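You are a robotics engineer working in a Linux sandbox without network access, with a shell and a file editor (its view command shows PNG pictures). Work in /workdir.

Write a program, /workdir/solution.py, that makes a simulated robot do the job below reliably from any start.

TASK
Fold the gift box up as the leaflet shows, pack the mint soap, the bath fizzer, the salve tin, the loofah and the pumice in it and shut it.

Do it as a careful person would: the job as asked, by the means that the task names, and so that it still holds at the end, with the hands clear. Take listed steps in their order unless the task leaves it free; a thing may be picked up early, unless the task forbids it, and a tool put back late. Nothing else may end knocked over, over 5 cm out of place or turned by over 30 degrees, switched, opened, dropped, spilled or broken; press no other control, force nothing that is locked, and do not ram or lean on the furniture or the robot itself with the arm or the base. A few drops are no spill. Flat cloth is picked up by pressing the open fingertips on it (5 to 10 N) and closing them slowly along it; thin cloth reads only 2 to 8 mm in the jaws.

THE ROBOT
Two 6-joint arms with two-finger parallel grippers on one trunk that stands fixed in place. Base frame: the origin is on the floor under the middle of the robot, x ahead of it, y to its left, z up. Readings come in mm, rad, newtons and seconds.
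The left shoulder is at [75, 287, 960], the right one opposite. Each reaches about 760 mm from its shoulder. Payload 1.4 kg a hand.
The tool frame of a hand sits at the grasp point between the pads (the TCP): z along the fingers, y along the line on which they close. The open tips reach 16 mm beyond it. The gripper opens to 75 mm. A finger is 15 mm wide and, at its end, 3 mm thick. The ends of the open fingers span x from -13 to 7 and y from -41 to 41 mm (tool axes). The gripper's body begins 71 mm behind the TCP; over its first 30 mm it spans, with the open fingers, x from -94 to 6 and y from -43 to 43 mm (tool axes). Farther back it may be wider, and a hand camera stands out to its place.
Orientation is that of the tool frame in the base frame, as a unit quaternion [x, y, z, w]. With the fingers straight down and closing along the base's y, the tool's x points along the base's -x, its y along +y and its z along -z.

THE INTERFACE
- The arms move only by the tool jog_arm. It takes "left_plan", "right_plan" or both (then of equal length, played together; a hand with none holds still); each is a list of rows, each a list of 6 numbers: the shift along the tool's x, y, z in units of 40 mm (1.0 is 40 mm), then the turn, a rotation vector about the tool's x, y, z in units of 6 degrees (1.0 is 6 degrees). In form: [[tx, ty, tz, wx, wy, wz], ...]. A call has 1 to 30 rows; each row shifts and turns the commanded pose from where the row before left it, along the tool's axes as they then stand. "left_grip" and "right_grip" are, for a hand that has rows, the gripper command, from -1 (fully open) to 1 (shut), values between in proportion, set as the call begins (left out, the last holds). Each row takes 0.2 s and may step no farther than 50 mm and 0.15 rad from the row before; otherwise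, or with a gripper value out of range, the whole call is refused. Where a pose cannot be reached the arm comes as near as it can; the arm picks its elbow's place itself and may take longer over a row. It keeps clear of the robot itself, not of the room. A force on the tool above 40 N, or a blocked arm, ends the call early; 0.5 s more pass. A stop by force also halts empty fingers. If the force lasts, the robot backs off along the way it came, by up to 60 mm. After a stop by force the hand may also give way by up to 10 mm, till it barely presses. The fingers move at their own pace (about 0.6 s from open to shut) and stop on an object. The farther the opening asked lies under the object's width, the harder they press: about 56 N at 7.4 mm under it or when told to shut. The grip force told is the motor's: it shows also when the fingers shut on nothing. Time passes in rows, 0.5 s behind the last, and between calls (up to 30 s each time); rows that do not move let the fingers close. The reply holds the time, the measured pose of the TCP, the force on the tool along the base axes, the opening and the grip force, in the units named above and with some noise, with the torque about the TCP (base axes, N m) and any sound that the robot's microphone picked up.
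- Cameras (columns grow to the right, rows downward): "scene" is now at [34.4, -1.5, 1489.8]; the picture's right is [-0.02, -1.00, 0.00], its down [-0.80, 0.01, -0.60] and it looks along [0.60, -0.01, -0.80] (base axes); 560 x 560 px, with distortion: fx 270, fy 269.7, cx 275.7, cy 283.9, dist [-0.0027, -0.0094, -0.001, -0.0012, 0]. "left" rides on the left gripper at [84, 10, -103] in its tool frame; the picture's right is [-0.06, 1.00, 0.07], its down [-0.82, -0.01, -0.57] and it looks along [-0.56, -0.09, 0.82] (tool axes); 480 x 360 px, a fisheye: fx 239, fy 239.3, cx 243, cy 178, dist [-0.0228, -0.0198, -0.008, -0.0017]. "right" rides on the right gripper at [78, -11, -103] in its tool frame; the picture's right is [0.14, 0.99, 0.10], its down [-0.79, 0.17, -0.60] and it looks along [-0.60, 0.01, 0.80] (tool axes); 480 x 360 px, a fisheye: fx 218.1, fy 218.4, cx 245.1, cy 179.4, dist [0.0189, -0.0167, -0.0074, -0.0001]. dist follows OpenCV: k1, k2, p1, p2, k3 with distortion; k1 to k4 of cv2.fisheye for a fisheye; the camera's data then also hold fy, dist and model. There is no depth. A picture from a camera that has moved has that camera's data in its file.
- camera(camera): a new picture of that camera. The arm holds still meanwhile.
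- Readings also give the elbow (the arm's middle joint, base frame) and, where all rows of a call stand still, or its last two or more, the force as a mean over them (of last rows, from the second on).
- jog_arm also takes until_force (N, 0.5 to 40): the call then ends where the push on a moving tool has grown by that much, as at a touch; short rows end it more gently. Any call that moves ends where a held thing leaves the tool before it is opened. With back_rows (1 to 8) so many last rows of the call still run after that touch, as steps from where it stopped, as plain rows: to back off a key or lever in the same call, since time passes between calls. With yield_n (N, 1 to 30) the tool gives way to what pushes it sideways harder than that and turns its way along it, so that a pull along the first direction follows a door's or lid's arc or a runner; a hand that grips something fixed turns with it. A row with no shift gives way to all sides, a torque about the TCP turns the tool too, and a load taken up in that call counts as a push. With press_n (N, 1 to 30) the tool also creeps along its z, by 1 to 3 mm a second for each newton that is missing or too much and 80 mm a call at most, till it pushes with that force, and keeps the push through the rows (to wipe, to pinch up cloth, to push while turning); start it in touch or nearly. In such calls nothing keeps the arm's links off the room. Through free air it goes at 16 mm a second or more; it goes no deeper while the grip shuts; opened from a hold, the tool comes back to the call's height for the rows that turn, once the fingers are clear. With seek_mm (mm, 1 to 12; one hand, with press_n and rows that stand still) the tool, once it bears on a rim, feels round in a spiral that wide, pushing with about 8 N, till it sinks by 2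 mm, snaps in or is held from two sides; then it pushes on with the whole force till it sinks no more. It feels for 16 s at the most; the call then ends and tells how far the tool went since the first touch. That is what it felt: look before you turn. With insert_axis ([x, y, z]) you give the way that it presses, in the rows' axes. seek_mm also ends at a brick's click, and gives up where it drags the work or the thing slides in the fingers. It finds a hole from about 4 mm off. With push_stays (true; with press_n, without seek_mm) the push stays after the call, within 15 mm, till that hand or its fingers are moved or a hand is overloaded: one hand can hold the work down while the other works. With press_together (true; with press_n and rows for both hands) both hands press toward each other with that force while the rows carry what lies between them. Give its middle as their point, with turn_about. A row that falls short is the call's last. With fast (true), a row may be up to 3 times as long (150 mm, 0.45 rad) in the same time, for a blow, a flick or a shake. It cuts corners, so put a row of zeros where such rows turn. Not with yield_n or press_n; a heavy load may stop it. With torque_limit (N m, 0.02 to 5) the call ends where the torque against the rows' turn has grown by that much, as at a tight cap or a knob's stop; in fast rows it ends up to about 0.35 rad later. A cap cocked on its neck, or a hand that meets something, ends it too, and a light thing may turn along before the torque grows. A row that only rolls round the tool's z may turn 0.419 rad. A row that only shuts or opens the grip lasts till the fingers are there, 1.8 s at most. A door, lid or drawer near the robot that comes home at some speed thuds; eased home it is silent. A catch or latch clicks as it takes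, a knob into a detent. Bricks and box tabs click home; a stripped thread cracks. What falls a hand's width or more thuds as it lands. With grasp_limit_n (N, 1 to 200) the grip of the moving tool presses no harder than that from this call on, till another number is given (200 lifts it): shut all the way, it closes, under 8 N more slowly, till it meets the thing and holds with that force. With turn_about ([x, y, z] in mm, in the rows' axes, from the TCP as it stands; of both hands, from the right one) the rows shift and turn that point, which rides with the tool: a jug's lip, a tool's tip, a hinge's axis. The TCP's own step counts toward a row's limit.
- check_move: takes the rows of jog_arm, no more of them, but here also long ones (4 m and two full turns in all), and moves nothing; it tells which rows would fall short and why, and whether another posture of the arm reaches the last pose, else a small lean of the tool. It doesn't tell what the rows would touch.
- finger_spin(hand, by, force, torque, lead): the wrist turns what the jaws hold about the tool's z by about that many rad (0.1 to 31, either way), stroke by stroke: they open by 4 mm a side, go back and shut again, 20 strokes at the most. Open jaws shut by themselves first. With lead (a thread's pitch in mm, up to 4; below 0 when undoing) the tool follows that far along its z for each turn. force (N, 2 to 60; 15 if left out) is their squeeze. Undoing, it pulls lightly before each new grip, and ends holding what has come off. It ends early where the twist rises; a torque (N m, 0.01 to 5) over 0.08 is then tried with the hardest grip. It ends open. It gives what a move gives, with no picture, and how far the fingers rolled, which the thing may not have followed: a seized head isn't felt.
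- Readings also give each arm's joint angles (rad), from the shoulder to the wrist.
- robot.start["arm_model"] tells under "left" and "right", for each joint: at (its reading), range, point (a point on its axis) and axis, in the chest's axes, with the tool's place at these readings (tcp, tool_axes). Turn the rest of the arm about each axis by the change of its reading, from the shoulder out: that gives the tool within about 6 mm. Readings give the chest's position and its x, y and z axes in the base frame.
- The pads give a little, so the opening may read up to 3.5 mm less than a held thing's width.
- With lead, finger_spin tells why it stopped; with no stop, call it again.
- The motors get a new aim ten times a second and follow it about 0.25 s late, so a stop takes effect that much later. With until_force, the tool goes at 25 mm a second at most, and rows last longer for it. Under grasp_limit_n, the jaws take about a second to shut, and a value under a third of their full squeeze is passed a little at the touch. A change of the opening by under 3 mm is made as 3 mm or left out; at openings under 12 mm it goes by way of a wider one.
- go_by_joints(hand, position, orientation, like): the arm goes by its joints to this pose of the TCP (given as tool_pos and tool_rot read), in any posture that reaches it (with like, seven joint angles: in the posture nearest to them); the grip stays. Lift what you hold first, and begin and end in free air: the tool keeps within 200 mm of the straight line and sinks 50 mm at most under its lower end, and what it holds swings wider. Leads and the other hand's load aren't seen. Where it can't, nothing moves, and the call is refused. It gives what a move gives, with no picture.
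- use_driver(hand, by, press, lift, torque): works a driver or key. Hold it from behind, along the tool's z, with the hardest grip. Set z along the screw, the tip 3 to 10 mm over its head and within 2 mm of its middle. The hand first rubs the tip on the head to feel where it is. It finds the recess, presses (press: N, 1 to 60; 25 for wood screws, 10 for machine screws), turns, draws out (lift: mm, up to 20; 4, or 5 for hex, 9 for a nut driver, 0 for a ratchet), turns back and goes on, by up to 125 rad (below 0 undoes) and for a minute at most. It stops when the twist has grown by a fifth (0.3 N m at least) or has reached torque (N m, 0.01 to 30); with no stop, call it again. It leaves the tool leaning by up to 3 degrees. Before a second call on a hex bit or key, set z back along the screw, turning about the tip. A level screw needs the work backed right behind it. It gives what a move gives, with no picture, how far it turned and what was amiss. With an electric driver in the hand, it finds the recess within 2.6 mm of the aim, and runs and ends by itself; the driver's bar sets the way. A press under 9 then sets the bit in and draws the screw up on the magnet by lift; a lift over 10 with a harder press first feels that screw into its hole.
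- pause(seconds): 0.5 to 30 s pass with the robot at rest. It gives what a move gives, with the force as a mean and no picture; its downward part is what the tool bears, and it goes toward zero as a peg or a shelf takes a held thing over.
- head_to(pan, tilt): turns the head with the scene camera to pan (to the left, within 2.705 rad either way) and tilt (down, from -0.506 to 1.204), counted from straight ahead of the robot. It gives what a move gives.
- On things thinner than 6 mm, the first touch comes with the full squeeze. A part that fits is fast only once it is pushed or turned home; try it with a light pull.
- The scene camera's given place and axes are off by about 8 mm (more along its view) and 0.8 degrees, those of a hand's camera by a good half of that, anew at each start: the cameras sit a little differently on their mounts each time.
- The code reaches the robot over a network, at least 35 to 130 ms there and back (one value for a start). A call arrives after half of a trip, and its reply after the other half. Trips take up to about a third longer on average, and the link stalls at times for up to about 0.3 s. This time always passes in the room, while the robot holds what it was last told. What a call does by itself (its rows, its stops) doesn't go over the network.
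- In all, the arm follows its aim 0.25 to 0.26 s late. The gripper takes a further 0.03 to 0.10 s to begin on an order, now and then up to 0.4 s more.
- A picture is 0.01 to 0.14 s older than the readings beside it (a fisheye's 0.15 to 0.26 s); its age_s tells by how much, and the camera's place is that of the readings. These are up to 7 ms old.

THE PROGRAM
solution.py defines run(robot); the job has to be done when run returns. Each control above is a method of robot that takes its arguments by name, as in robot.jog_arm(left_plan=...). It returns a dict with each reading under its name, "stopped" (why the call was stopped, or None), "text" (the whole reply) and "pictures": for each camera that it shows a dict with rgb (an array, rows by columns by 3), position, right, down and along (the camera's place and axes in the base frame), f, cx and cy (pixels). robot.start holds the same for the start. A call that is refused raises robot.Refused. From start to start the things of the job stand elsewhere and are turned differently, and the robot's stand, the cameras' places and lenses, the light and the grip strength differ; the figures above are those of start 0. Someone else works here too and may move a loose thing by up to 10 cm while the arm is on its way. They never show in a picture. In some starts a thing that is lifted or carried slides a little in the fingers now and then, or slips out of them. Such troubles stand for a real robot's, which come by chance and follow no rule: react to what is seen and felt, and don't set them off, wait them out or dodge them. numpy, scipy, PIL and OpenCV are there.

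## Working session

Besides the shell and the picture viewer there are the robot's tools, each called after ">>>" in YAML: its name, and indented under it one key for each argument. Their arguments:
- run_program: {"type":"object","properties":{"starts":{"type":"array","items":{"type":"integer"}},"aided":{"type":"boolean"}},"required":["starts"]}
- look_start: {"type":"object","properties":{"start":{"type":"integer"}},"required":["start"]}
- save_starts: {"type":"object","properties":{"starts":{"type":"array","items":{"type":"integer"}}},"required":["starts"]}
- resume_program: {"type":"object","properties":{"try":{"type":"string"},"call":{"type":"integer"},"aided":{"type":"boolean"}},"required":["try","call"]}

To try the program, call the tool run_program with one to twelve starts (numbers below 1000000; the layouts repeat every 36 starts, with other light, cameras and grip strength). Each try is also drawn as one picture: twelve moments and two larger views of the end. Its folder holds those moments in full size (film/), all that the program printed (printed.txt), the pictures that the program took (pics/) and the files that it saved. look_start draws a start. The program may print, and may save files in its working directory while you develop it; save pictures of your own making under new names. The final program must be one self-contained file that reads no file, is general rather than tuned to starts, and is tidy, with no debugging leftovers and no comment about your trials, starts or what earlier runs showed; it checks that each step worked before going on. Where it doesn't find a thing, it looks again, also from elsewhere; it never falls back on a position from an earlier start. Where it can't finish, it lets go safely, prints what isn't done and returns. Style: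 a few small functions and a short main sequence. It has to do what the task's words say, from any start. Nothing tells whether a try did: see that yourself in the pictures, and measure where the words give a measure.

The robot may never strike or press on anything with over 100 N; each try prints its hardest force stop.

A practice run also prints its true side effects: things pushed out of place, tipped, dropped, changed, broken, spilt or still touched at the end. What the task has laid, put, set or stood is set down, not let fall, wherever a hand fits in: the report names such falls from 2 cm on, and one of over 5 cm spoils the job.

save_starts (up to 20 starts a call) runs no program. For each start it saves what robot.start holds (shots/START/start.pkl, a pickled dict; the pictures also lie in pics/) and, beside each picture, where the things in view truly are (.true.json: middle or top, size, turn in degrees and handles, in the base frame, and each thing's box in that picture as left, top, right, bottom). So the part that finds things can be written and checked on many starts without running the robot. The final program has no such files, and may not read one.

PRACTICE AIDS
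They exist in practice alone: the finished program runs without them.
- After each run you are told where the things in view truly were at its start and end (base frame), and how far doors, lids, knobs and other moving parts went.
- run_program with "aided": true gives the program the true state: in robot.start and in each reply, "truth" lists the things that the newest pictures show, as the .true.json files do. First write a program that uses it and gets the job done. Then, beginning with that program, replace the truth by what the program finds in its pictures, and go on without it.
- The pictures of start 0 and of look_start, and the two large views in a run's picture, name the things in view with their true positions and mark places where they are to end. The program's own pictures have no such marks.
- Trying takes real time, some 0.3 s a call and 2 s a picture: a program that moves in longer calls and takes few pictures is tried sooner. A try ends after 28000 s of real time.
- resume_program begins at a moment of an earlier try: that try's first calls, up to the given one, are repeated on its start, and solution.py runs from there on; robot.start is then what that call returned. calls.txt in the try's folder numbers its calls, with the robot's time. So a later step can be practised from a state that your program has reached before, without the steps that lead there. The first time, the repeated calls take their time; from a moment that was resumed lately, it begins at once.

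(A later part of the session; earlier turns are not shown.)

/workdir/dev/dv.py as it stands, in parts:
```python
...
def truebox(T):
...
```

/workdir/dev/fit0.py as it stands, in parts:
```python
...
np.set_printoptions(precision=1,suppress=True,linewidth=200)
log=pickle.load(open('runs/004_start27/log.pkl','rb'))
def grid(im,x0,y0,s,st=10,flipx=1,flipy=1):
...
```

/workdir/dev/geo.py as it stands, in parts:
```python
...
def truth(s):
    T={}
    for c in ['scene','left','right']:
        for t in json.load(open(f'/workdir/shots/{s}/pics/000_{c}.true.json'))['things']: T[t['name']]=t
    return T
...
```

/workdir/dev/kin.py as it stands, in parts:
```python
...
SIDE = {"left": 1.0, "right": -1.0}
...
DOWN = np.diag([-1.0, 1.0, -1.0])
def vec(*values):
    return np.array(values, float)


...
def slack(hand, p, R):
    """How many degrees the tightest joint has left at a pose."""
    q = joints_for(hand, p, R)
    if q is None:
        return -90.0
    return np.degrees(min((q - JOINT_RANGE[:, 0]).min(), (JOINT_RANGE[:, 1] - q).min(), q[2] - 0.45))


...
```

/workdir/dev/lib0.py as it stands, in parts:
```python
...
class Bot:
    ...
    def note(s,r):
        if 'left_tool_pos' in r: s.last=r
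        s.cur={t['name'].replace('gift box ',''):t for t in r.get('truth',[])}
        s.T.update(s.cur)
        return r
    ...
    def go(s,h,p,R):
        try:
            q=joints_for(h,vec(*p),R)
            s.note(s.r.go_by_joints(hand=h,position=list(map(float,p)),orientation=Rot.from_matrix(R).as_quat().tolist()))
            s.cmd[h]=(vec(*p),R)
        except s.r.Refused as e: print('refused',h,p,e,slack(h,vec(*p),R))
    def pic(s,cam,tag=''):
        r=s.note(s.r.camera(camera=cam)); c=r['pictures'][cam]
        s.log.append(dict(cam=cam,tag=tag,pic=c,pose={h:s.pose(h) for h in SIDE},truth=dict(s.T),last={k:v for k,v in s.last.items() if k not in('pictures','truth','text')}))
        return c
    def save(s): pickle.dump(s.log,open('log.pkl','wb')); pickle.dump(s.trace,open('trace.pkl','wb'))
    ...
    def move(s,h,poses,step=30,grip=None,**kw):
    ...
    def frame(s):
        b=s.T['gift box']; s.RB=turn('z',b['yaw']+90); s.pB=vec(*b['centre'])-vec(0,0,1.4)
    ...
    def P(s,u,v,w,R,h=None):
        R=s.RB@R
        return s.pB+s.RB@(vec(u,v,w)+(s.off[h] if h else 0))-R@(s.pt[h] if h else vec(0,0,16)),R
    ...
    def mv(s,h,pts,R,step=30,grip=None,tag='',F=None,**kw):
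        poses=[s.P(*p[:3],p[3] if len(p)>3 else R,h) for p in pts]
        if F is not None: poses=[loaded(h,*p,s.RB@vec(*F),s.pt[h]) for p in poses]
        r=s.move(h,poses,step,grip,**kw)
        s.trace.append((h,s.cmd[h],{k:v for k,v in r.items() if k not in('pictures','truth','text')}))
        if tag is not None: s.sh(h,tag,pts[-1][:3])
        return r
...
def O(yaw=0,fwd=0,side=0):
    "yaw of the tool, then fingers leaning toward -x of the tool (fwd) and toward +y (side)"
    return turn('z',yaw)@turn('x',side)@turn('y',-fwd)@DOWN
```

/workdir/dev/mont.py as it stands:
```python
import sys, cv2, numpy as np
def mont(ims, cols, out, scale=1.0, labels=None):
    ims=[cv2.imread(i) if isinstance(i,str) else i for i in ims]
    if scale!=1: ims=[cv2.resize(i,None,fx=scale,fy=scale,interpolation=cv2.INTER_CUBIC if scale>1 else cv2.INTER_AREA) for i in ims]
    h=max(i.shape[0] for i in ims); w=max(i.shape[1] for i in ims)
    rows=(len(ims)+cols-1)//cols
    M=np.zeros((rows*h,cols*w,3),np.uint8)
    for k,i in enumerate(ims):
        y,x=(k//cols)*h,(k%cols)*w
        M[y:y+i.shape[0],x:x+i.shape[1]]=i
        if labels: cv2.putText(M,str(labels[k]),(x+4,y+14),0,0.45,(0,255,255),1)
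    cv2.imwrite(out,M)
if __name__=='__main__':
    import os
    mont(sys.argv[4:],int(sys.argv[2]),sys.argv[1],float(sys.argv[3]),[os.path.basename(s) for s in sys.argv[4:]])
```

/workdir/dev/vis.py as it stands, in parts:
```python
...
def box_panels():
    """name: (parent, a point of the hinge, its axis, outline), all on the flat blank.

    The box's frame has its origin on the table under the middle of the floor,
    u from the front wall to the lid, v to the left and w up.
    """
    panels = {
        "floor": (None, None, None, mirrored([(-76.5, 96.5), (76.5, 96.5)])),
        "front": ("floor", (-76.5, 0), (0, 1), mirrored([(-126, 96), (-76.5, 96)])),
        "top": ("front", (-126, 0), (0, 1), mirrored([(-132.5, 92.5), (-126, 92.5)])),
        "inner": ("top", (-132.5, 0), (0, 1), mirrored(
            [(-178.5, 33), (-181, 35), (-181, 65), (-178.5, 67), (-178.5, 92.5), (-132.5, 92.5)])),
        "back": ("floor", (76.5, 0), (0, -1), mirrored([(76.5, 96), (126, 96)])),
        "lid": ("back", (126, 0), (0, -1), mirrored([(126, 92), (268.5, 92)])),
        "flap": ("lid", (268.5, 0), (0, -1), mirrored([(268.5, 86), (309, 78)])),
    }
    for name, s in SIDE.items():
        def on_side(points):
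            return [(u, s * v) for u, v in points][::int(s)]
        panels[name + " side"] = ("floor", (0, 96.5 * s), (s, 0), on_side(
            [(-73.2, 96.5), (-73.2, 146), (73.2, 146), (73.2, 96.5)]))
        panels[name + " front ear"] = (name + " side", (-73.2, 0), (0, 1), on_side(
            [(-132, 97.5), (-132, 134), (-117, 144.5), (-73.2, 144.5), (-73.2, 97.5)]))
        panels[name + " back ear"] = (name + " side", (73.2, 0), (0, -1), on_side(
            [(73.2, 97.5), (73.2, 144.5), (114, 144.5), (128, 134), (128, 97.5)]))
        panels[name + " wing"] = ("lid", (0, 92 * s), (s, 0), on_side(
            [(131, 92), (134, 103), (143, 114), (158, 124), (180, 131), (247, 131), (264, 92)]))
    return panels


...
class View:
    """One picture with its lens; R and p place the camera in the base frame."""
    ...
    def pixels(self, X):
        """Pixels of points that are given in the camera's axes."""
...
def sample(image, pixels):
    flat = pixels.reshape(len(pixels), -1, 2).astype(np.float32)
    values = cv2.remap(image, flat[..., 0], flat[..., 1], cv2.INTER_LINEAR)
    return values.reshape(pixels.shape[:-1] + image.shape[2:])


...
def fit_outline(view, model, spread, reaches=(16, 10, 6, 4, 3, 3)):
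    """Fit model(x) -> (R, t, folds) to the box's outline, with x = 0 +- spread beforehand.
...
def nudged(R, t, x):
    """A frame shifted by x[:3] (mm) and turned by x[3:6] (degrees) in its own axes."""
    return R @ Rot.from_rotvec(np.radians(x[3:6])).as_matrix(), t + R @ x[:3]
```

View /workdir/tmp/a.png

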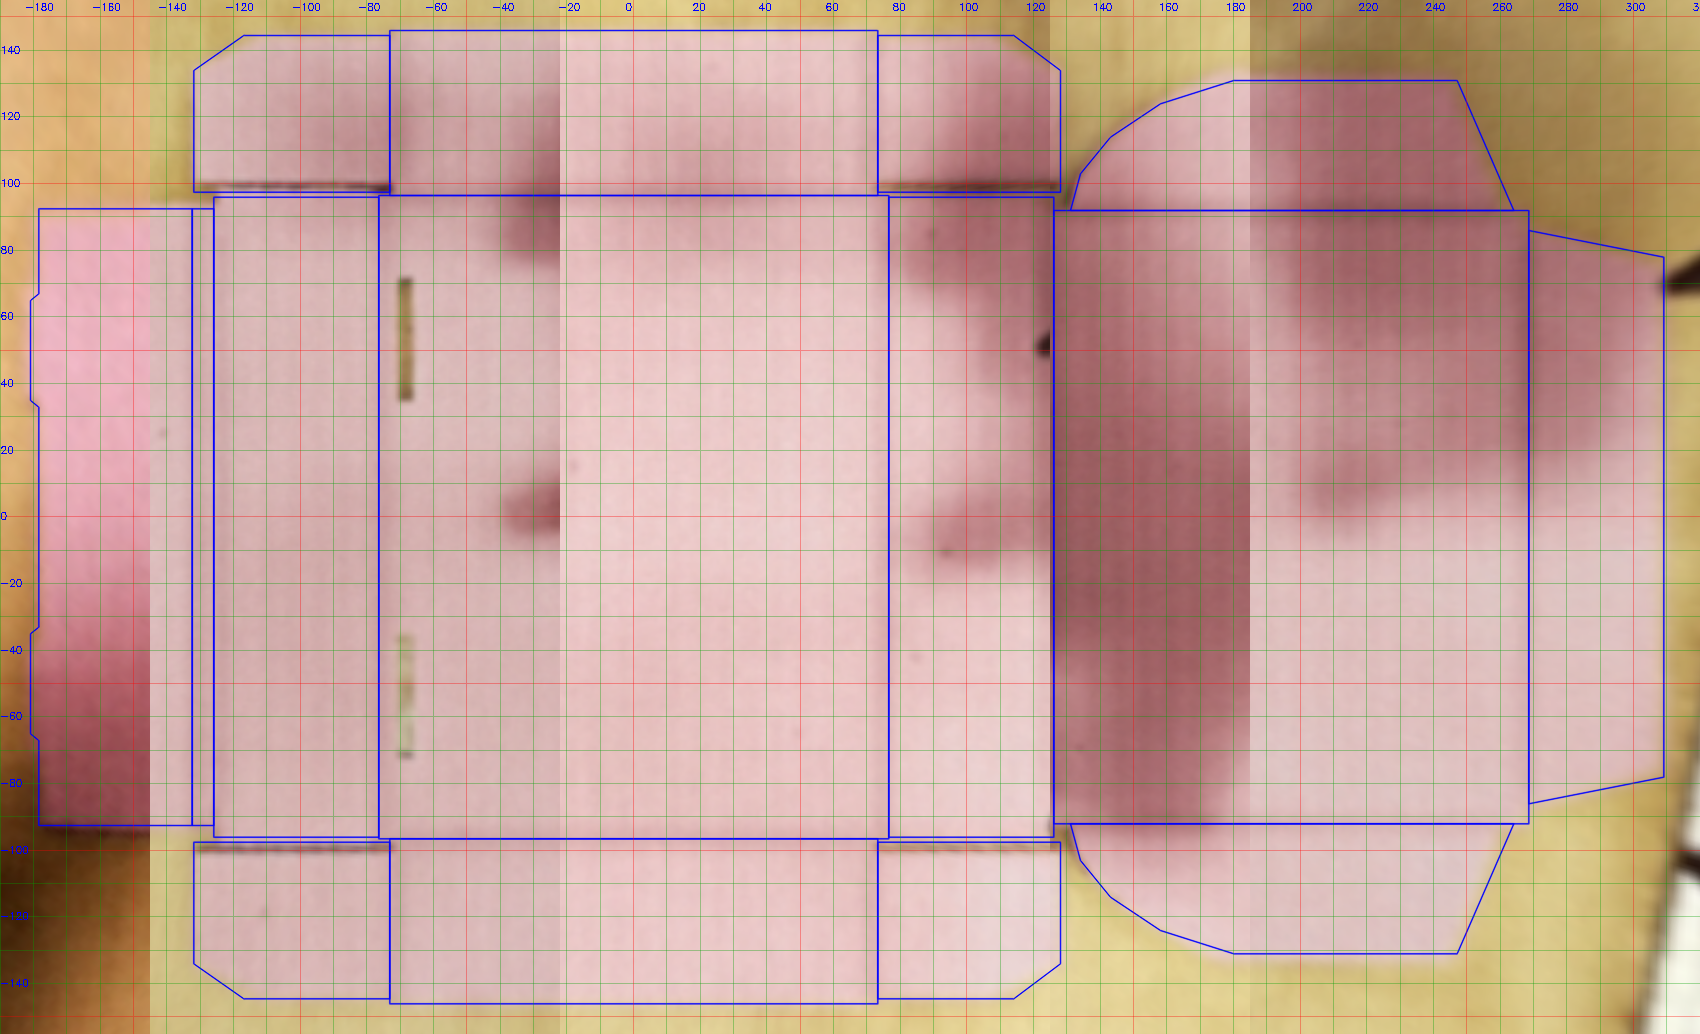

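```bash
cd /workdir; cat > dev/outline.py <<'E'
exec(open('/workdir/dev/dv.py').read())
from scipy.ndimage import gaussian_filter1d as g1
log=pickle.load(open('runs/004_start27/log.pkl','rb'))
items=[(l['pic'],l['truth']) for l in log[:8]+log[-2:]]
for s in range(36):
    d=pickle.load(open(f'shots/{s}/start.pkl','rb')); items.append((d['pictures']['left'],truth(s)))
us=np.arange(-190,320,.5); vs=np.arange(-155,155.1,.5); U,V=np.meshgrid(us,vs)
S=0;W=0;res={}
for pic,T in items:
    v=View(pic); RB,pB=truebox(T); R0,t0=v.R.T@RB,v.R.T@(pB-v.p)
    model=lambda x:(*nudged(R0,t0,x),{})
    x,I,sh=fit_outline(v,model,[20,20,20,5,5,5]); o,c,pa,pt=v.debug[2:]
    if len(sys.argv)>1: print(x,round(sh,2),np.median(np.abs(o[c>.5])).round(2))
    R,t,_=model(x)
    im=sample(v.rgb,v.pixels(np.stack([U,V,0*U+3],-1)@R.T+t))
    ref=np.percentile(im[100:500,200:600,0],80); w=cv2.erode((im[...,0]>.45*ref).astype(np.uint8),np.ones((1,1)))
    w=cv2.erode(cv2.morphologyEx(w,cv2.MORPH_CLOSE,np.ones((13,13))),np.ones((11,11)))[...,None]*(200/abs((R.T@t)[2]))**3
    S=S+im/ref*w; W=W+w
    for oo,cc,a,p in zip(o,c,pa,pt):
        if cc>.5: res.setdefault((a,round(p[0]),round(p[1])),[]).append(oo)
M=S/(W+1e-6)
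def ridge(prof,ax,x0):
    d=g1(prof,2.5,order=2); i=np.argmin(abs(ax-x0)); k=i-5+np.argmax(d[i-5:i+6]); a,b,c=d[k-1:k+2]; return round(ax[k]+.25*(a-c)/(a-2*b+c),1)
def edge(prof,ax,x0):
    d=abs(g1(prof,1.5,order=1)); i=np.argmin(abs(ax-x0)); k=i-8+np.argmax(d[i-8:i+9]); a,b,c=d[k-1:k+2]; return round(ax[k]+.25*(a-c)/(a-2*b+c),1)
L=M.sum(2); Pk=M[...,2]-.4*M[...,1]
pu=lambda A,a,b:A[(abs(vs)>a)&(abs(vs)<b)].mean(0); pv=lambda A,a,b:A[:,(us>a)&(us<b)].mean(1)
print('creases u',[float(ridge(pu(L,0,28),us,x)) for x in (-132.5,-126,-76.5,76.5,126,268.5)],'ears',[float(ridge(pu(L,105,138),us,x)) for x in (-73,73)])
print('creases v',[float(ridge(pv(L,-60,60),vs,x)) for x in (-96.5,96.5)],[float(ridge(pv(L,150,250),vs,x)) for x in (-92,92)],'slit',[float(ridge(pv(L,-120,-80),vs,x)) for x in (-98,98)],'slot',ridge(pu(L,40,65),us,-69))
for n,a,b,x in [('side',-60,60,146),('fear',-110,-80,144.5),('bear',80,110,144.5),('wing',195,240,131),('inner',-175,-140,92.5)]: print(n,[float(edge(pv(Pk,a,b),vs,s*x)) for s in (-1,1)])
for n,a,b,x in [('inner',0,28,-178.5),('tab',42,62,-181),('fear',103,128,-132),('bear',108,128,128),('flap',0,70,309)]: print(n,edge(pu(Pk,a,b),us,x))
M=(S+S[::-1])/(W+W[::-1]+1e-6)
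top=cv2.resize((np.clip(M[310:]*220,0,255)).astype(np.uint8)[::-1,:,::-1],None,fx=1.8,fy=1.8,interpolation=cv2.INTER_CUBIC)
from fit0 import grid
t2=top.copy()
for p in PANELS.values(): cv2.polylines(t2,[np.round((np.array(p[3])*[1,-1]+[190,155])*3.6*16+6).astype(np.int32)],True,(255,0,0),1,cv2.LINE_AA,4)
cv2.imwrite('tmp/a.png',np.vstack([grid(top,-190,155,3.6,10,1,-1)[:480],t2[:480]]))
E
python3 dev/outline.py v
```

```text
[ 1.4   6.37  1.59 -0.07 -0.38  1.29] 0.95 0.18
[-5.14  3.32 -0.85 -2.34  0.52 -0.82] 0.51 0.62
[-7.8  -1.3  -0.33  0.09 -0.45 -0.79] 0.4 0.12
[-2.48  1.63 -0.3   0.91  0.09 -0.81] 0.69 0.12
[ 2.66  1.62 -1.68  1.14 -0.56 -0.44] 0.68 0.41
[-2.87  3.05 -0.42  0.27 -0.76 -0.49] 0.82 0.26
[-5.8   5.28 -3.02  0.22 -0.12 -1.29] 0.72 0.35
[ 2.91 -3.21 -0.89  0.43 -1.11 -1.35] 0.71 0.37
[-1.38 13.6  -1.46  0.72  0.58  1.59] 0.81 0.28
[-0.43 13.48 -0.7   0.43  0.88  1.81] 0.79 0.25
[-15.24 -18.5    3.5   -4.83  -0.42   2.81] 0.86 0.21
[-5.61  1.7  -9.74  0.58  2.25  0.69] 0.86 0.21
[10.7   6.63  2.16  0.44 -0.08 -3.32] 0.81 0.21
[ 14.09 -28.55  -9.7   -4.54  -3.06  -1.79] 0.85 0.16
[  0.25   2.96 -12.25   0.92   1.13  -0.62] 0.82 0.2
[-10.04  -9.96  -7.17  -2.51   1.79   1.91] 0.89 0.21
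[  5.48 -19.79  -3.45  -2.45  -2.16  -1.23] 0.72 0.19
[13.95 -1.16  4.39 -1.06 -4.02  0.26] 0.86 0.2
[-17.12  -2.46 -14.6   -1.03   4.18  -1.82] 0.84 0.17
[-5.55 18.98  3.68  3.75  0.55  0.37] 0.64 0.18
[ 5.67 -6.74 -1.93 -0.66 -0.58 -0.3 ] 0.7 0.18
[ 5.27 19.11 -6.77  5.02  0.65  0.28] 0.81 0.22
[  6.73 -12.85  -8.55  -2.14  -1.39  -0.44] 0.87 0.19
[ 0.54  0.97 -3.67 -0.13 -0.04  1.14] 0.82 0.14
[ 0.42 -0.98 -9.19 -1.47  1.12 -0.87] 0.63 0.26
[  1.4  -19.74   4.25  -3.35  -1.5    1.55] 0.76 0.21
[-12.02 -22.14  -8.38  -5.45   0.4    3.11] 0.81 0.13
[  8.27   2.95 -10.94  -0.18   1.01  -3.07] 0.85 0.17
[ 9.85 -5.68 -3.94 -2.06 -3.55 -0.34] 0.73 0.28
[-18.92 -13.76   2.77  -2.85   2.4   -0.74] 0.82 0.19
[ -8.05  -5.87 -12.46  -0.47   1.39   0.68] 0.82 0.16
[ 5.72 -8.09  4.89 -0.72 -2.5  -2.02] 0.8 0.25
[ 8.77 11.39  3.99  2.07 -1.75  3.02] 0.92 0.27
[-10.6    7.27  -8.81   1.01   1.66   0.66] 0.86 0.14
[ 1.63  2.3  -7.37  0.61  0.39  2.96] 0.86 0.21
[-7.26 11.32 -0.69 -3.51 -1.83 -1.48] 0.18 0.3
[ 18.18 -19.82   2.82  -2.78  -3.    -3.07] 0.82 0.25
[-2.04 -5.34 -0.2   0.28 -0.8  -1.16] 0.8 0.18
[ 9.53  4.93 -2.13  2.21 -0.59  3.02] 0.7 0.28
[ 10.75 -19.49   7.2   -2.22  -3.21  -0.08] 0.73 0.2
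[  8.8    0.06 -10.3    1.03   0.72  -3.02] 0.81 0.18
[ 6.28 13.11  2.44  2.62  0.58 -3.35] 0.82 0.23
[-14.18   9.88   4.42  -0.19   2.95  -3.21] 0.83 0.14
[ -9.23 -13.95   2.73 -14.51  -4.13   2.13] 0.18 1.0
[ 12.36 -20.35 -20.91  -4.6   -3.42  -1.26] 0.18 0.79
[-9.92 16.15  1.71  2.5   1.06 -1.26] 0.83 0.17
creases u [nan, nan, nan, nan, nan, nan] ears [nan, nan]
creases v [nan, nan] [nan, nan] slit [nan, nan] slot nan
side [nan, nan]
fear [nan, nan]
bear [nan, nan]
wing [nan, nan]
inner [nan, nan]
inner nan
tab nan
fear nan
bear nan
flap nan/workdir/dev/outline.py:18: RuntimeWarning: divide by zero encountered in divide
  S=S+im/ref*w; W=W+w
/workdir/dev/outline.py:18: RuntimeWarning: invalid value encountered in divide
  S=S+im/ref*w; W=W+w
/workdir/dev/outline.py:18: RuntimeWarning: invalid value encountered in multiply
  S=S+im/ref*w; W=W+w
/workdir/dev/outline.py:26: RuntimeWarning: invalid value encountered in subtract
  L=M.sum(2); Pk=M[...,2]-.4*M[...,1]
/workdir/dev/outline.py:33: RuntimeWarning: invalid value encountered in cast
  top=cv2.resize((np.clip(M[310:]*220,0,255)).astype(np.uint8)[::-1,:,::-1],None,fx=1.8,fy=1.8,interpolation=cv2.INTER_CUBIC)
```

View /workdir/tmp/a.png

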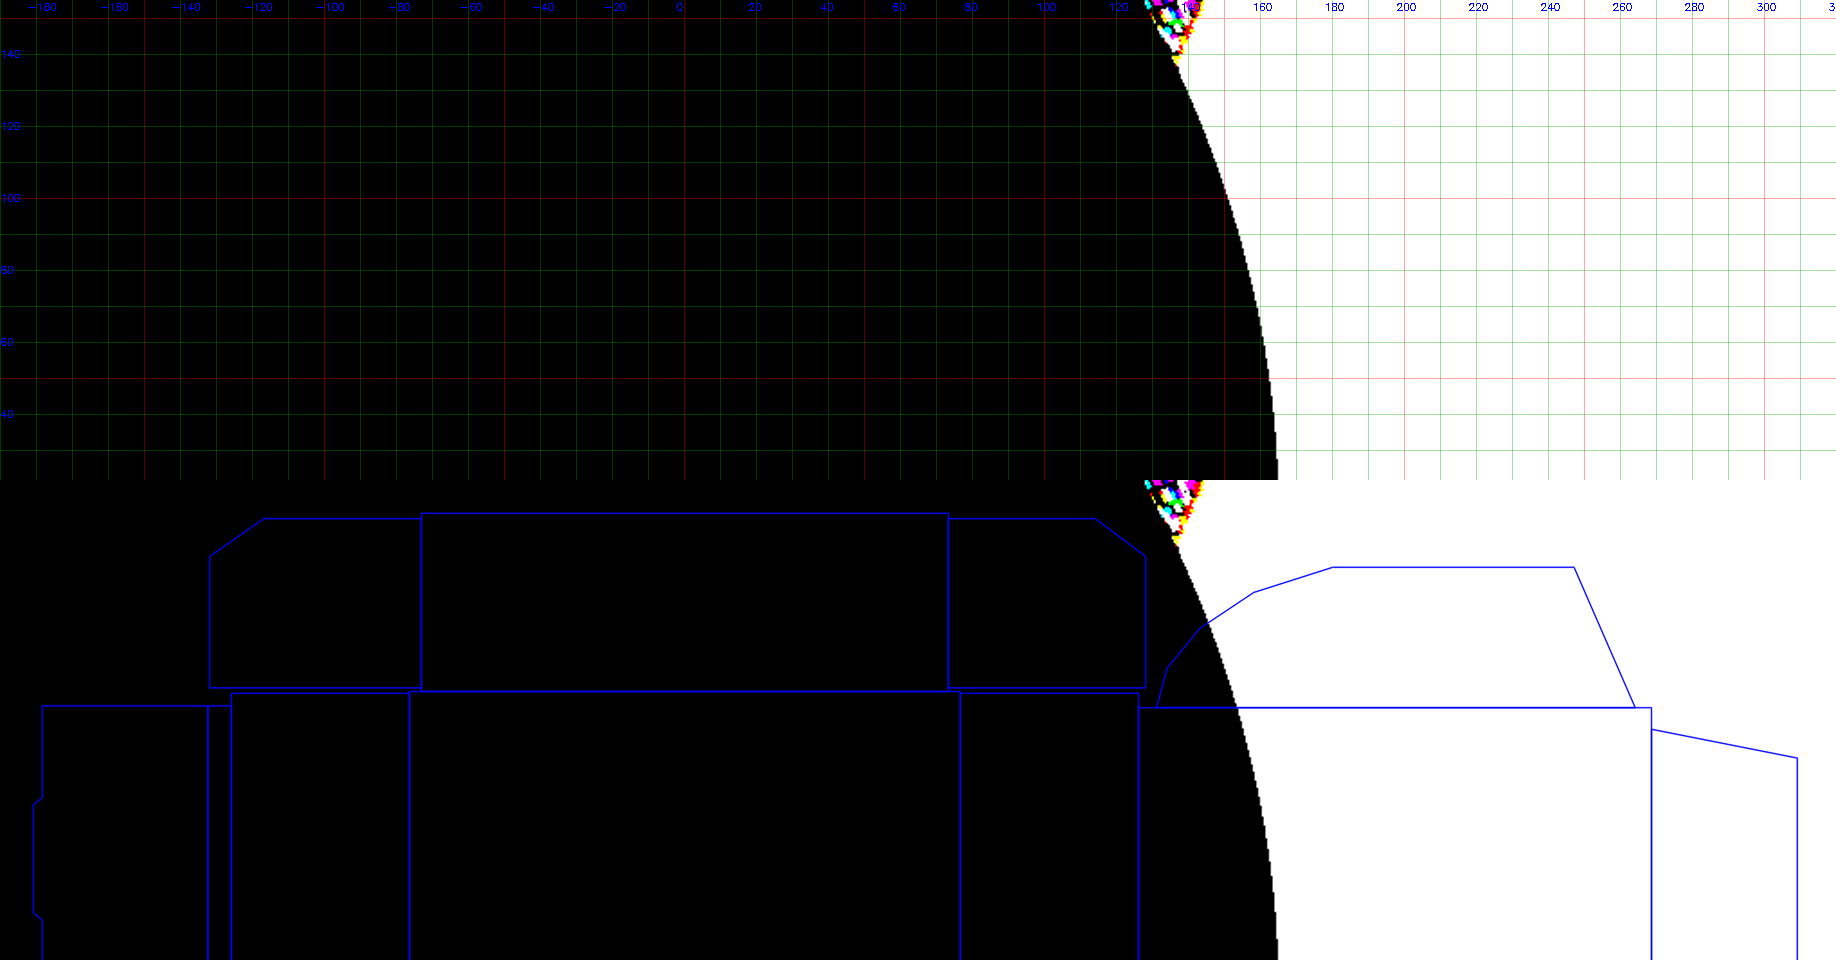

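```bash
cd /workdir; sed -i 's/ref=np.percentile(im\[100:500,200:600,0\],80);/ref=np.percentile(im[100:500,:,0],92);/; s/    R,t,_=model(x)/    R,t,_=model(x)\n    if sh<.55: continue/' dev/outline.py; python3 dev/outline.py
```

```text
creases u [-132.1, -124.4, -76.2, 76.0, 124.4, 268.7] ears [-72.0, 72.1]
creases v [-96.6, 97.0] [-91.6, 91.2] slit [-99.7, 99.4] slot -68.5
side [-146.2, 146.1]
fear [-144.6, 144.3]
bear [-144.0, 144.1]
wing [-132.4, 132.5]
inner [-92.9, 92.5]
inner -178.8
tab -182.0
fear -132.3
bear 128.4
flap 309.1
```

View /workdir/tmp/a.png

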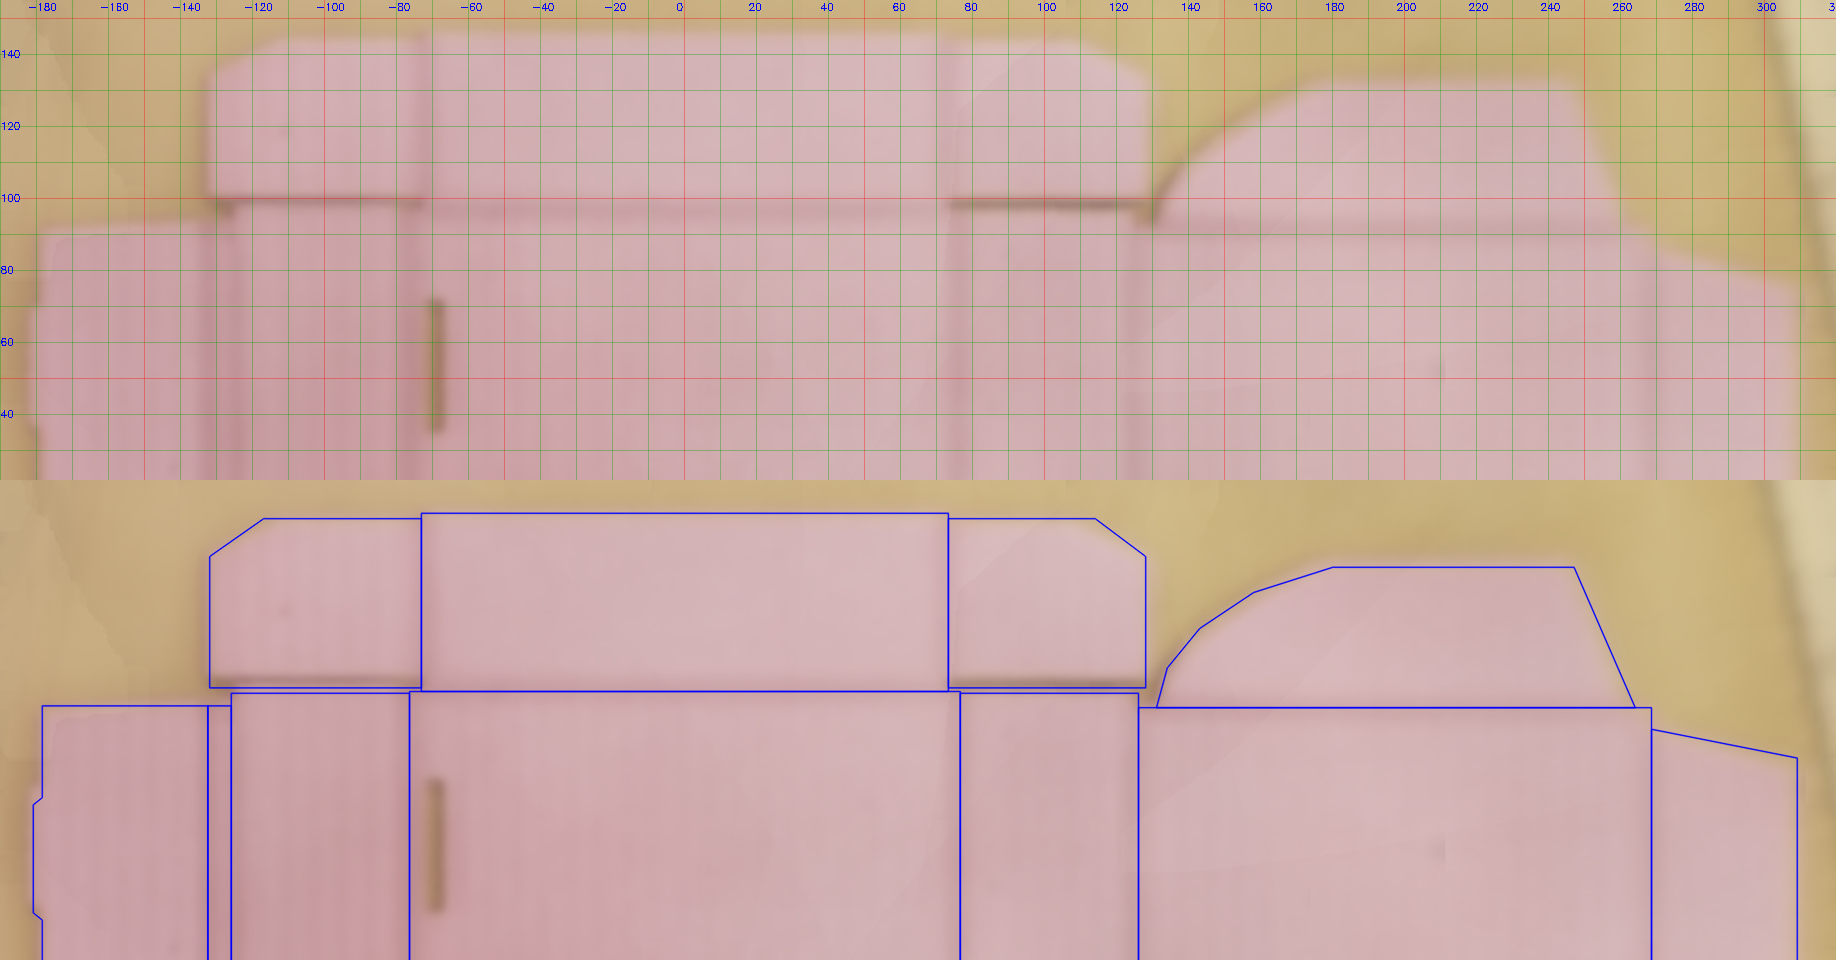

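```bash
cd /workdir; python3 - <<'E'
s=open('dev/vis.py').read()
for a,b in [("[(-126, 96), (-76.5, 96)]","[(-126, 98), (-76.5, 98)]"),("[(-132.5, 92.5), (-126, 92.5)]","[(-132.5, 94.5), (-126, 94.5)]"),
("[(-178.5, 33), (-181, 35), (-181, 65), (-178.5, 67), (-178.5, 92.5), (-132.5, 92.5)]","[(-178.6, 35), (-181.8, 37), (-181.8, 69), (-178.6, 71), (-178.6, 91), (-132.5, 94.5)]"),
("[(76.5, 96), (126, 96)]","[(76.5, 97), (126, 97)]"),("(268.5, 86), (309, 78)","(268.5, 87), (309, 75)"),("[(126, 92), (268.5, 92)]","[(126, 91.5), (268.5, 91.5)]"),
("[(-132, 97.5), (-132, 134), (-117, 144.5), (-73.2, 144.5), (-73.2, 97.5)]","[(-132, 100), (-132, 134), (-114, 144.3), (-73.2, 144.3), (-73.2, 100)]"),
("[(73.2, 97.5), (73.2, 144.5), (114, 144.5), (128, 134), (128, 97.5)]","[(73.2, 99.5), (73.2, 144), (110, 144), (128.2, 133), (128.2, 99.5)]"),
("(0, 92 * s)","(0, 91.5 * s)"),
("[(131, 92), (134, 103), (143, 114), (158, 124), (180, 131), (247, 131), (264, 92)]","[(131, 91.5), (134, 102), (142, 112), (156, 123), (177, 132.3), (246, 132.3), (262, 91.5)]")]:
    assert a in s,a; s=s.replace(a,b)
open('dev/vis.py','w').write(s)
E
python3 dev/outline.py | tr '\n' ' '
cat > dev/e3.py <<'E'
def run(robot):
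    b=Bot(robot); b.frame()
    park={'left':(vec(250,560,950),DOWN),'right':(vec(280,-480,950),DOWN)}
    for h in SIDE: b.go(h,*park[h])
    b.note(robot.head_to(pan=0.2,tilt=1.1)); b.pic('scene')
    for h,s in SIDE.items():
        for (u,v,w),yaw,fw,sd in [((30,0,130),-20,0,0),((20,0,70),0,-10,0),((40,60,70),0,0,-30),((0,40,60),-70,5,0),((40,0,90),-90,25,0),((40,30,60),30,10,0),((100,0,90),-20,30,0),((20,-30,70),-20,10,25),((0,120,50),0,10,-45),((-60,0,60),-10,-15,0),((0,60,80),-120,0,0),((30,0,130),-20,0,0)]:
            p,R=b.P(u,s*v,w,O(s*yaw,fw,s*sd))
            if slack(h,p,R)<3: continue
            b.move(h,[(p,R)]); b.pic(h)
        for (u,v),yaw,fw,sd in [((0,0),-20,10,0),((-60,60),-10,-10,0)]:
            R=O(s*yaw,fw,s*sd)
            b.mv(h,[(u,s*v,30)],R,grip=1,tag=None); b.pic(h,'closed')
            for f in (6,14):
                b.mv(h,[(u,s*v,3)],R,8,F=(0,0,-f),tag=None); b.pic(h,f'touch{f}')
            b.mv(h,[(u,s*v,50)],R,tag=None)
        b.move(h,[park[h]])
    b.save()
E
cat dev/kin.py dev/lib0.py dev/e3.py > solution.py
```

```text
creases u [-132.3, -124.8, -76.6, 76.0, 124.5, 268.0] ears [-72.3, 72.4] creases v [-96.6, 96.9] [-91.8, 91.3] slit [-99.7, 99.2] slot -68.9 side [-146.1, 146.0] fear [-144.5, 144.2] bear [-143.9, 143.8] wing [-132.8, 132.9] inner [-92.9, 92.4] inner -179.0 tab -182.2 fear -132.6 bear 128.9 flap 308.8 
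```

>>> run_program:
  starts: [33,3,1]
  aided: true

```text
start 33: the program ran to its end; ended at 83 s after 64 calls; force stops 0; side effects: none; picture: runs/008_start33/film.png
truly, at the start (base frame, mm): gift box middle [440.0, 58.0, 743.0], turned -93.0 degrees; mint soap middle [335.0, -335.0, 763.0], turned -50.0 degrees; gift box inside top [441.0, 58.0, 745.0], turned -93.0 degrees; bath fizzer middle [326.0, -271.0, 763.0], turned -103.0 degrees; salve tin middle [458.0, -229.0, 761.0], turned -6.0 degrees; loofah middle [405.0, -303.0, 763.0]; pumice middle [389.0, -185.0, 762.0], turned -90.0 degrees; gift box inner wall middle [283.0, 67.0, 743.0], turned to -0.0 degrees (shut 90.0, open 0.0); gift box wall top middle [311.0, 65.0, 743.0], turned to -0.0 degrees (shut 90.0, open 0.0); treats board middle [382.0, -289.0, 747.0], turned -25.0 degrees; gift box right front ear middle [331.0, -57.0, 743.0], turned to -0.0 degrees (shut 90.0, open 0.0); gift box front wall middle [338.0, 64.0, 743.0], turned to -0.0 degrees (shut 90.0, open 0.0); gift box right side middle [433.0, -63.0, 743.0], turned to 0.0 degrees (shut 90.0, open 0.0); gift box left front ear middle [344.0, 185.0, 743.0], turned to -0.0 degrees (shut 90.0, open 0.0); gift box left side middle [446.0, 179.0, 743.0], turned to 0.0 degrees (shut 90.0, open 0.0); gift box right back ear middle [534.0, -68.0, 743.0], turned to 0.0 degrees (shut 90.0, open 0.0)
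truly, at the end (base frame, mm): gift box middle [439.0, 58.0, 743.0], turned -93.0 degrees; mint soap middle [335.0, -335.0, 763.0], turned -50.0 degrees; gift box inside top [441.0, 58.0, 745.0], turned -93.0 degrees; bath fizzer middle [326.0, -271.0, 763.0], turned -103.0 degrees; salve tin middle [458.0, -229.0, 761.0], turned -6.0 degrees; loofah middle [405.0, -303.0, 763.0]; pumice middle [389.0, -185.0, 762.0], turned -90.0 degrees; treats board middle [382.0, -289.0, 747.0], turned -25.0 degrees; gift box left front ear middle [343.0, 184.0, 743.0], turned to 0.0 degrees (shut 90.0, open 0.0)
truly, parts that move: gift box inner wall turns from 90 (shut) to 0 (open) degrees: -0 at the start, -0 to -0 on the way, -0 at the end; gift box wall top turns from 90 (shut) to 0 (open) degrees: -0 at the start, -0 to -0 on the way, -0 at the end; gift box right front ear turns from 90 (shut) to 0 (open) degrees: -0 at the start, -0 to -0 on the way, 0 at the end; gift box front wall turns from 90 (shut) to 0 (open) degrees: -0 at the start, -0 to -0 on the way, 0 at the end; gift box right side turns from 90 (shut) to 0 (open) degrees: 0 at the start, 0 to 0 on the way, 0 at the end; gift box left front ear turns from 90 (shut) to 0 (open) degrees: -0 at the start, -0 to -0 on the way, 0 at the end; gift box left side turns from 90 (shut) to 0 (open) degrees: 0 at the start, 0 to 0 on the way, 0 at the end; gift box right back ear turns from 90 (shut) to 0 (open) degrees: 0 at the start, 0 to 0 on the way, 0 at the end

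start 3: the program crashed; ended at 61 s after 51 calls; force stops 0; side effects: none; picture: runs/008_start3/film.png
truly, at the start (base frame, mm): gift box middle [349.0, 164.0, 751.0], turned -94.0 degrees; mint soap middle [293.0, -120.0, 769.0], turned -58.0 degrees; gift box inside top [350.0, 164.0, 753.0], turned -94.0 degrees; bath fizzer middle [351.0, -84.0, 770.0], turned 64.0 degrees; salve tin middle [330.0, -213.0, 768.0], turned 44.0 degrees; loofah middle [383.0, -174.0, 770.0]; pumice middle [418.0, -235.0, 769.0], turned -6.0 degrees; gift box right front ear middle [239.0, 50.0, 751.0], turned to -0.0 degrees (shut 90.0, open 0.0); treats board middle [363.0, -175.0, 754.0], turned 37.0 degrees; gift box right side middle [341.0, 43.0, 751.0], turned to 0.0 degrees (shut 90.0, open 0.0); gift box front wall middle [248.0, 170.0, 751.0], turned to -0.0 degrees (shut 90.0, open 0.0); gift box wall top middle [220.0, 172.0, 751.0], turned to -0.0 degrees (shut 90.0, open 0.0); gift box inner wall middle [192.0, 174.0, 751.0], turned to -0.0 degrees (shut 90.0, open 0.0); gift box right back ear middle [442.0, 37.0, 751.0], turned to 0.0 degrees (shut 90.0, open 0.0); gift box back wall middle [450.0, 158.0, 751.0], turned to -0.0 degrees (shut 90.0, open 0.0); gift box left front ear middle [254.0, 291.0, 751.0], turned to -0.0 degrees (shut 90.0, open 0.0)
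truly, at the end (base frame, mm): gift box middle [349.0, 164.0, 751.0], turned -94.0 degrees; mint soap middle [293.0, -120.0, 769.0], turned -58.0 degrees; gift box inside top [350.0, 164.0, 753.0], turned -94.0 degrees; bath fizzer middle [351.0, -84.0, 770.0], turned 64.0 degrees; salve tin middle [330.0, -213.0, 768.0], turned 44.0 degrees; loofah middle [383.0, -174.0, 770.0]; pumice middle [418.0, -235.0, 769.0], turned -6.0 degrees; gift box right side middle [341.0, 43.0, 751.0], turned to 0.0 degrees (shut 90.0, open 0.0); gift box front wall middle [248.0, 170.0, 751.0], turned to 0.0 degrees (shut 90.0, open 0.0); gift box back wall middle [450.0, 158.0, 751.0], turned to -0.0 degrees (shut 90.0, open 0.0); gift box wall top middle [220.0, 172.0, 751.0], turned to -0.0 degrees (shut 90.0, open 0.0); gift box right front ear middle [239.0, 50.0, 751.0], turned to 0.0 degrees (shut 90.0, open 0.0); gift box right back ear middle [442.0, 37.0, 751.0], turned to 0.0 degrees (shut 90.0, open 0.0); gift box left side middle [356.0, 285.0, 751.0], turned to 0.0 degrees (shut 90.0, open 0.0); gift box inner wall middle [192.0, 174.0, 751.0], turned to -0.0 degrees (shut 90.0, open 0.0); gift box left front ear middle [254.0, 291.0, 751.0], turned to 0.0 degrees (shut 90.0, open 0.0)
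truly, parts that move: gift box right front ear turns from 90 (shut) to 0 (open) degrees: -0 at the start, -0 to -0 on the way, 0 at the end; gift box right side turns from 90 (shut) to 0 (open) degrees: 0 at the start, 0 to 0 on the way, 0 at the end; gift box front wall turns from 90 (shut) to 0 (open) degrees: -0 at the start, -0 to -0 on the way, 0 at the end; gift box wall top turns from 90 (shut) to 0 (open) degrees: -0 at the start, -0 to -0 on the way, -0 at the end; gift box inner wall turns from 90 (shut) to 0 (open) degrees: -0 at the start, -0 to -0 on the way, -0 at the end; gift box right back ear turns from 90 (shut) to 0 (open) degrees: 0 at the start, 0 to 0 on the way, 0 at the end; gift box back wall turns from 90 (shut) to 0 (open) degrees: -0 at the start, -0 to -0 on the way, -0 at the end; gift box left front ear turns from 90 (shut) to 0 (open) degrees: -0 at the start, -0 to -0 on the way, 0 at the end
LIMIT right [346.3 163.2 795.4] -90.0
  SHORT row 7 (row 7: the arm can't take that pose from this posture; short by 8.0 mm and 0.052 rad)
Traceback (most recent call last):
  File "solution.py", line 174, in run
    b.mv(h,[(u,s*v,3)],R,8,F=(0,0,-f),tag=None); b.pic(h,f'touch{f}')
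    ~~~~^^^^^^^^^^^^^^^^^^^^^^^^^^^^^^^^^^^^^^^
  File "solution.py", line 145, in mv
    if F is not None: poses=[loaded(h,*p,s.RB@vec(*F),s.pt[h]) for p in poses]
                             ~~~~~~^^^^^^^^^^^^^^^^^^^^^^^^^^^
  File "solution.py", line 83, in loaded
    return pose_for(hand, q + jacobian(hand, q, point)[:3].T @ force / STIFFNESS)
                              ~~~~~~~~^^^^^^^^^^^^^^^^
  File "solution.py", line 72, in jacobian
    p, R = pose_for(hand, q)
           ~~~~~~~~^^^^^^^^^
  File "solution.py", line 61, in pose_for
    fore = q[1] + q[2] - FOREARM_BEND
           ~^^^
TypeError: 'NoneType' object is not subscriptable

start 1: the program ran to its end; ended at 85 s after 66 calls; force stops 0; side effects: none; picture: runs/008_start1/film.png
truly, at the start (base frame, mm): gift box middle [365.0, 100.0, 746.0], turned -59.0 degrees; mint soap middle [437.0, -298.0, 764.0], turned 70.0 degrees; gift box inside top [366.0, 100.0, 748.0], turned -59.0 degrees; bath fizzer middle [386.0, -233.0, 766.0], turned 90.0 degrees; salve tin middle [439.0, -161.0, 765.0], turned 143.0 degrees; loofah middle [499.0, -220.0, 766.0]; pumice middle [514.0, -146.0, 765.0], turned -90.0 degrees; gift box front wall middle [278.0, 47.0, 746.0], turned to -0.0 degrees (shut 90.0, open 0.0); gift box wall top middle [255.0, 32.0, 746.0], turned to -0.0 degrees (shut 90.0, open 0.0); gift box inner wall middle [231.0, 18.0, 746.0], turned to -0.0 degrees (shut 90.0, open 0.0); gift box left front ear middle [214.0, 149.0, 746.0], turned to -0.0 degrees (shut 90.0, open 0.0); gift box right front ear middle [340.0, -57.0, 746.0], turned to -0.0 degrees (shut 90.0, open 0.0); gift box left side middle [302.0, 203.0, 746.0], turned to 0.0 degrees (shut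 90.0, open 0.0); gift box right side middle [428.0, -4.0, 746.0], turned to 0.0 degrees (shut 90.0, open 0.0); treats board middle [473.0, -206.0, 749.0], turned 129.0 degrees; gift box back wall middle [451.0, 152.0, 746.0], turned to -0.0 degrees (shut 90.0, open 0.0)
truly, at the end (base frame, mm): gift box middle [364.0, 99.0, 746.0], turned -59.0 degrees; mint soap middle [437.0, -298.0, 764.0], turned 70.0 degrees; gift box inside top [366.0, 100.0, 748.0], turned -59.0 degrees; bath fizzer middle [386.0, -233.0, 766.0], turned 90.0 degrees; salve tin middle [439.0, -161.0, 765.0], turned 143.0 degrees; loofah middle [499.0, -220.0, 766.0]; pumice middle [514.0, -146.0, 765.0], turned -90.0 degrees; gift box left back ear middle [387.0, 255.0, 746.0], turned to 0.0 degrees (shut 90.0, open 0.0); treats board middle [473.0, -206.0, 749.0], turned 129.0 degrees; gift box left lid wing middle [478.0, 298.0, 746.0], turned to 0.0 degrees (shut 90.0, open 0.0); gift box left side middle [301.0, 203.0, 746.0], turned to 0.0 degrees (shut 90.0, open 0.0)
truly, parts that move: gift box front wall turns from 90 (shut) to 0 (open) degrees: -0 at the start, -0 to -0 on the way, 0 at the end; gift box wall top turns from 90 (shut) to 0 (open) degrees: -0 at the start, -0 to -0 on the way, -0 at the end; gift box inner wall turns from 90 (shut) to 0 (open) degrees: -0 at the start, -0 to -0 on the way, -0 at the end; gift box left front ear turns from 90 (shut) to 0 (open) degrees: -0 at the start, -0 to -0 on the way, 0 at the end; gift box right front ear turns from 90 (shut) to 0 (open) degrees: -0 at the start, -0 to -0 on the way, 0 at the end; gift box left side turns from 90 (shut) to 0 (open) degrees: 0 at the start, 0 to 0 on the way, 0 at the end; gift box right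 side turns from 90 (shut) to 0 (open) degrees: 0 at the start, 0 to 0 on the way, 0 at the end; gift box back wall turns from 90 (shut) to 0 (open) degrees: -0 at the start, -0 to -0 on the way, -0 at the end
```

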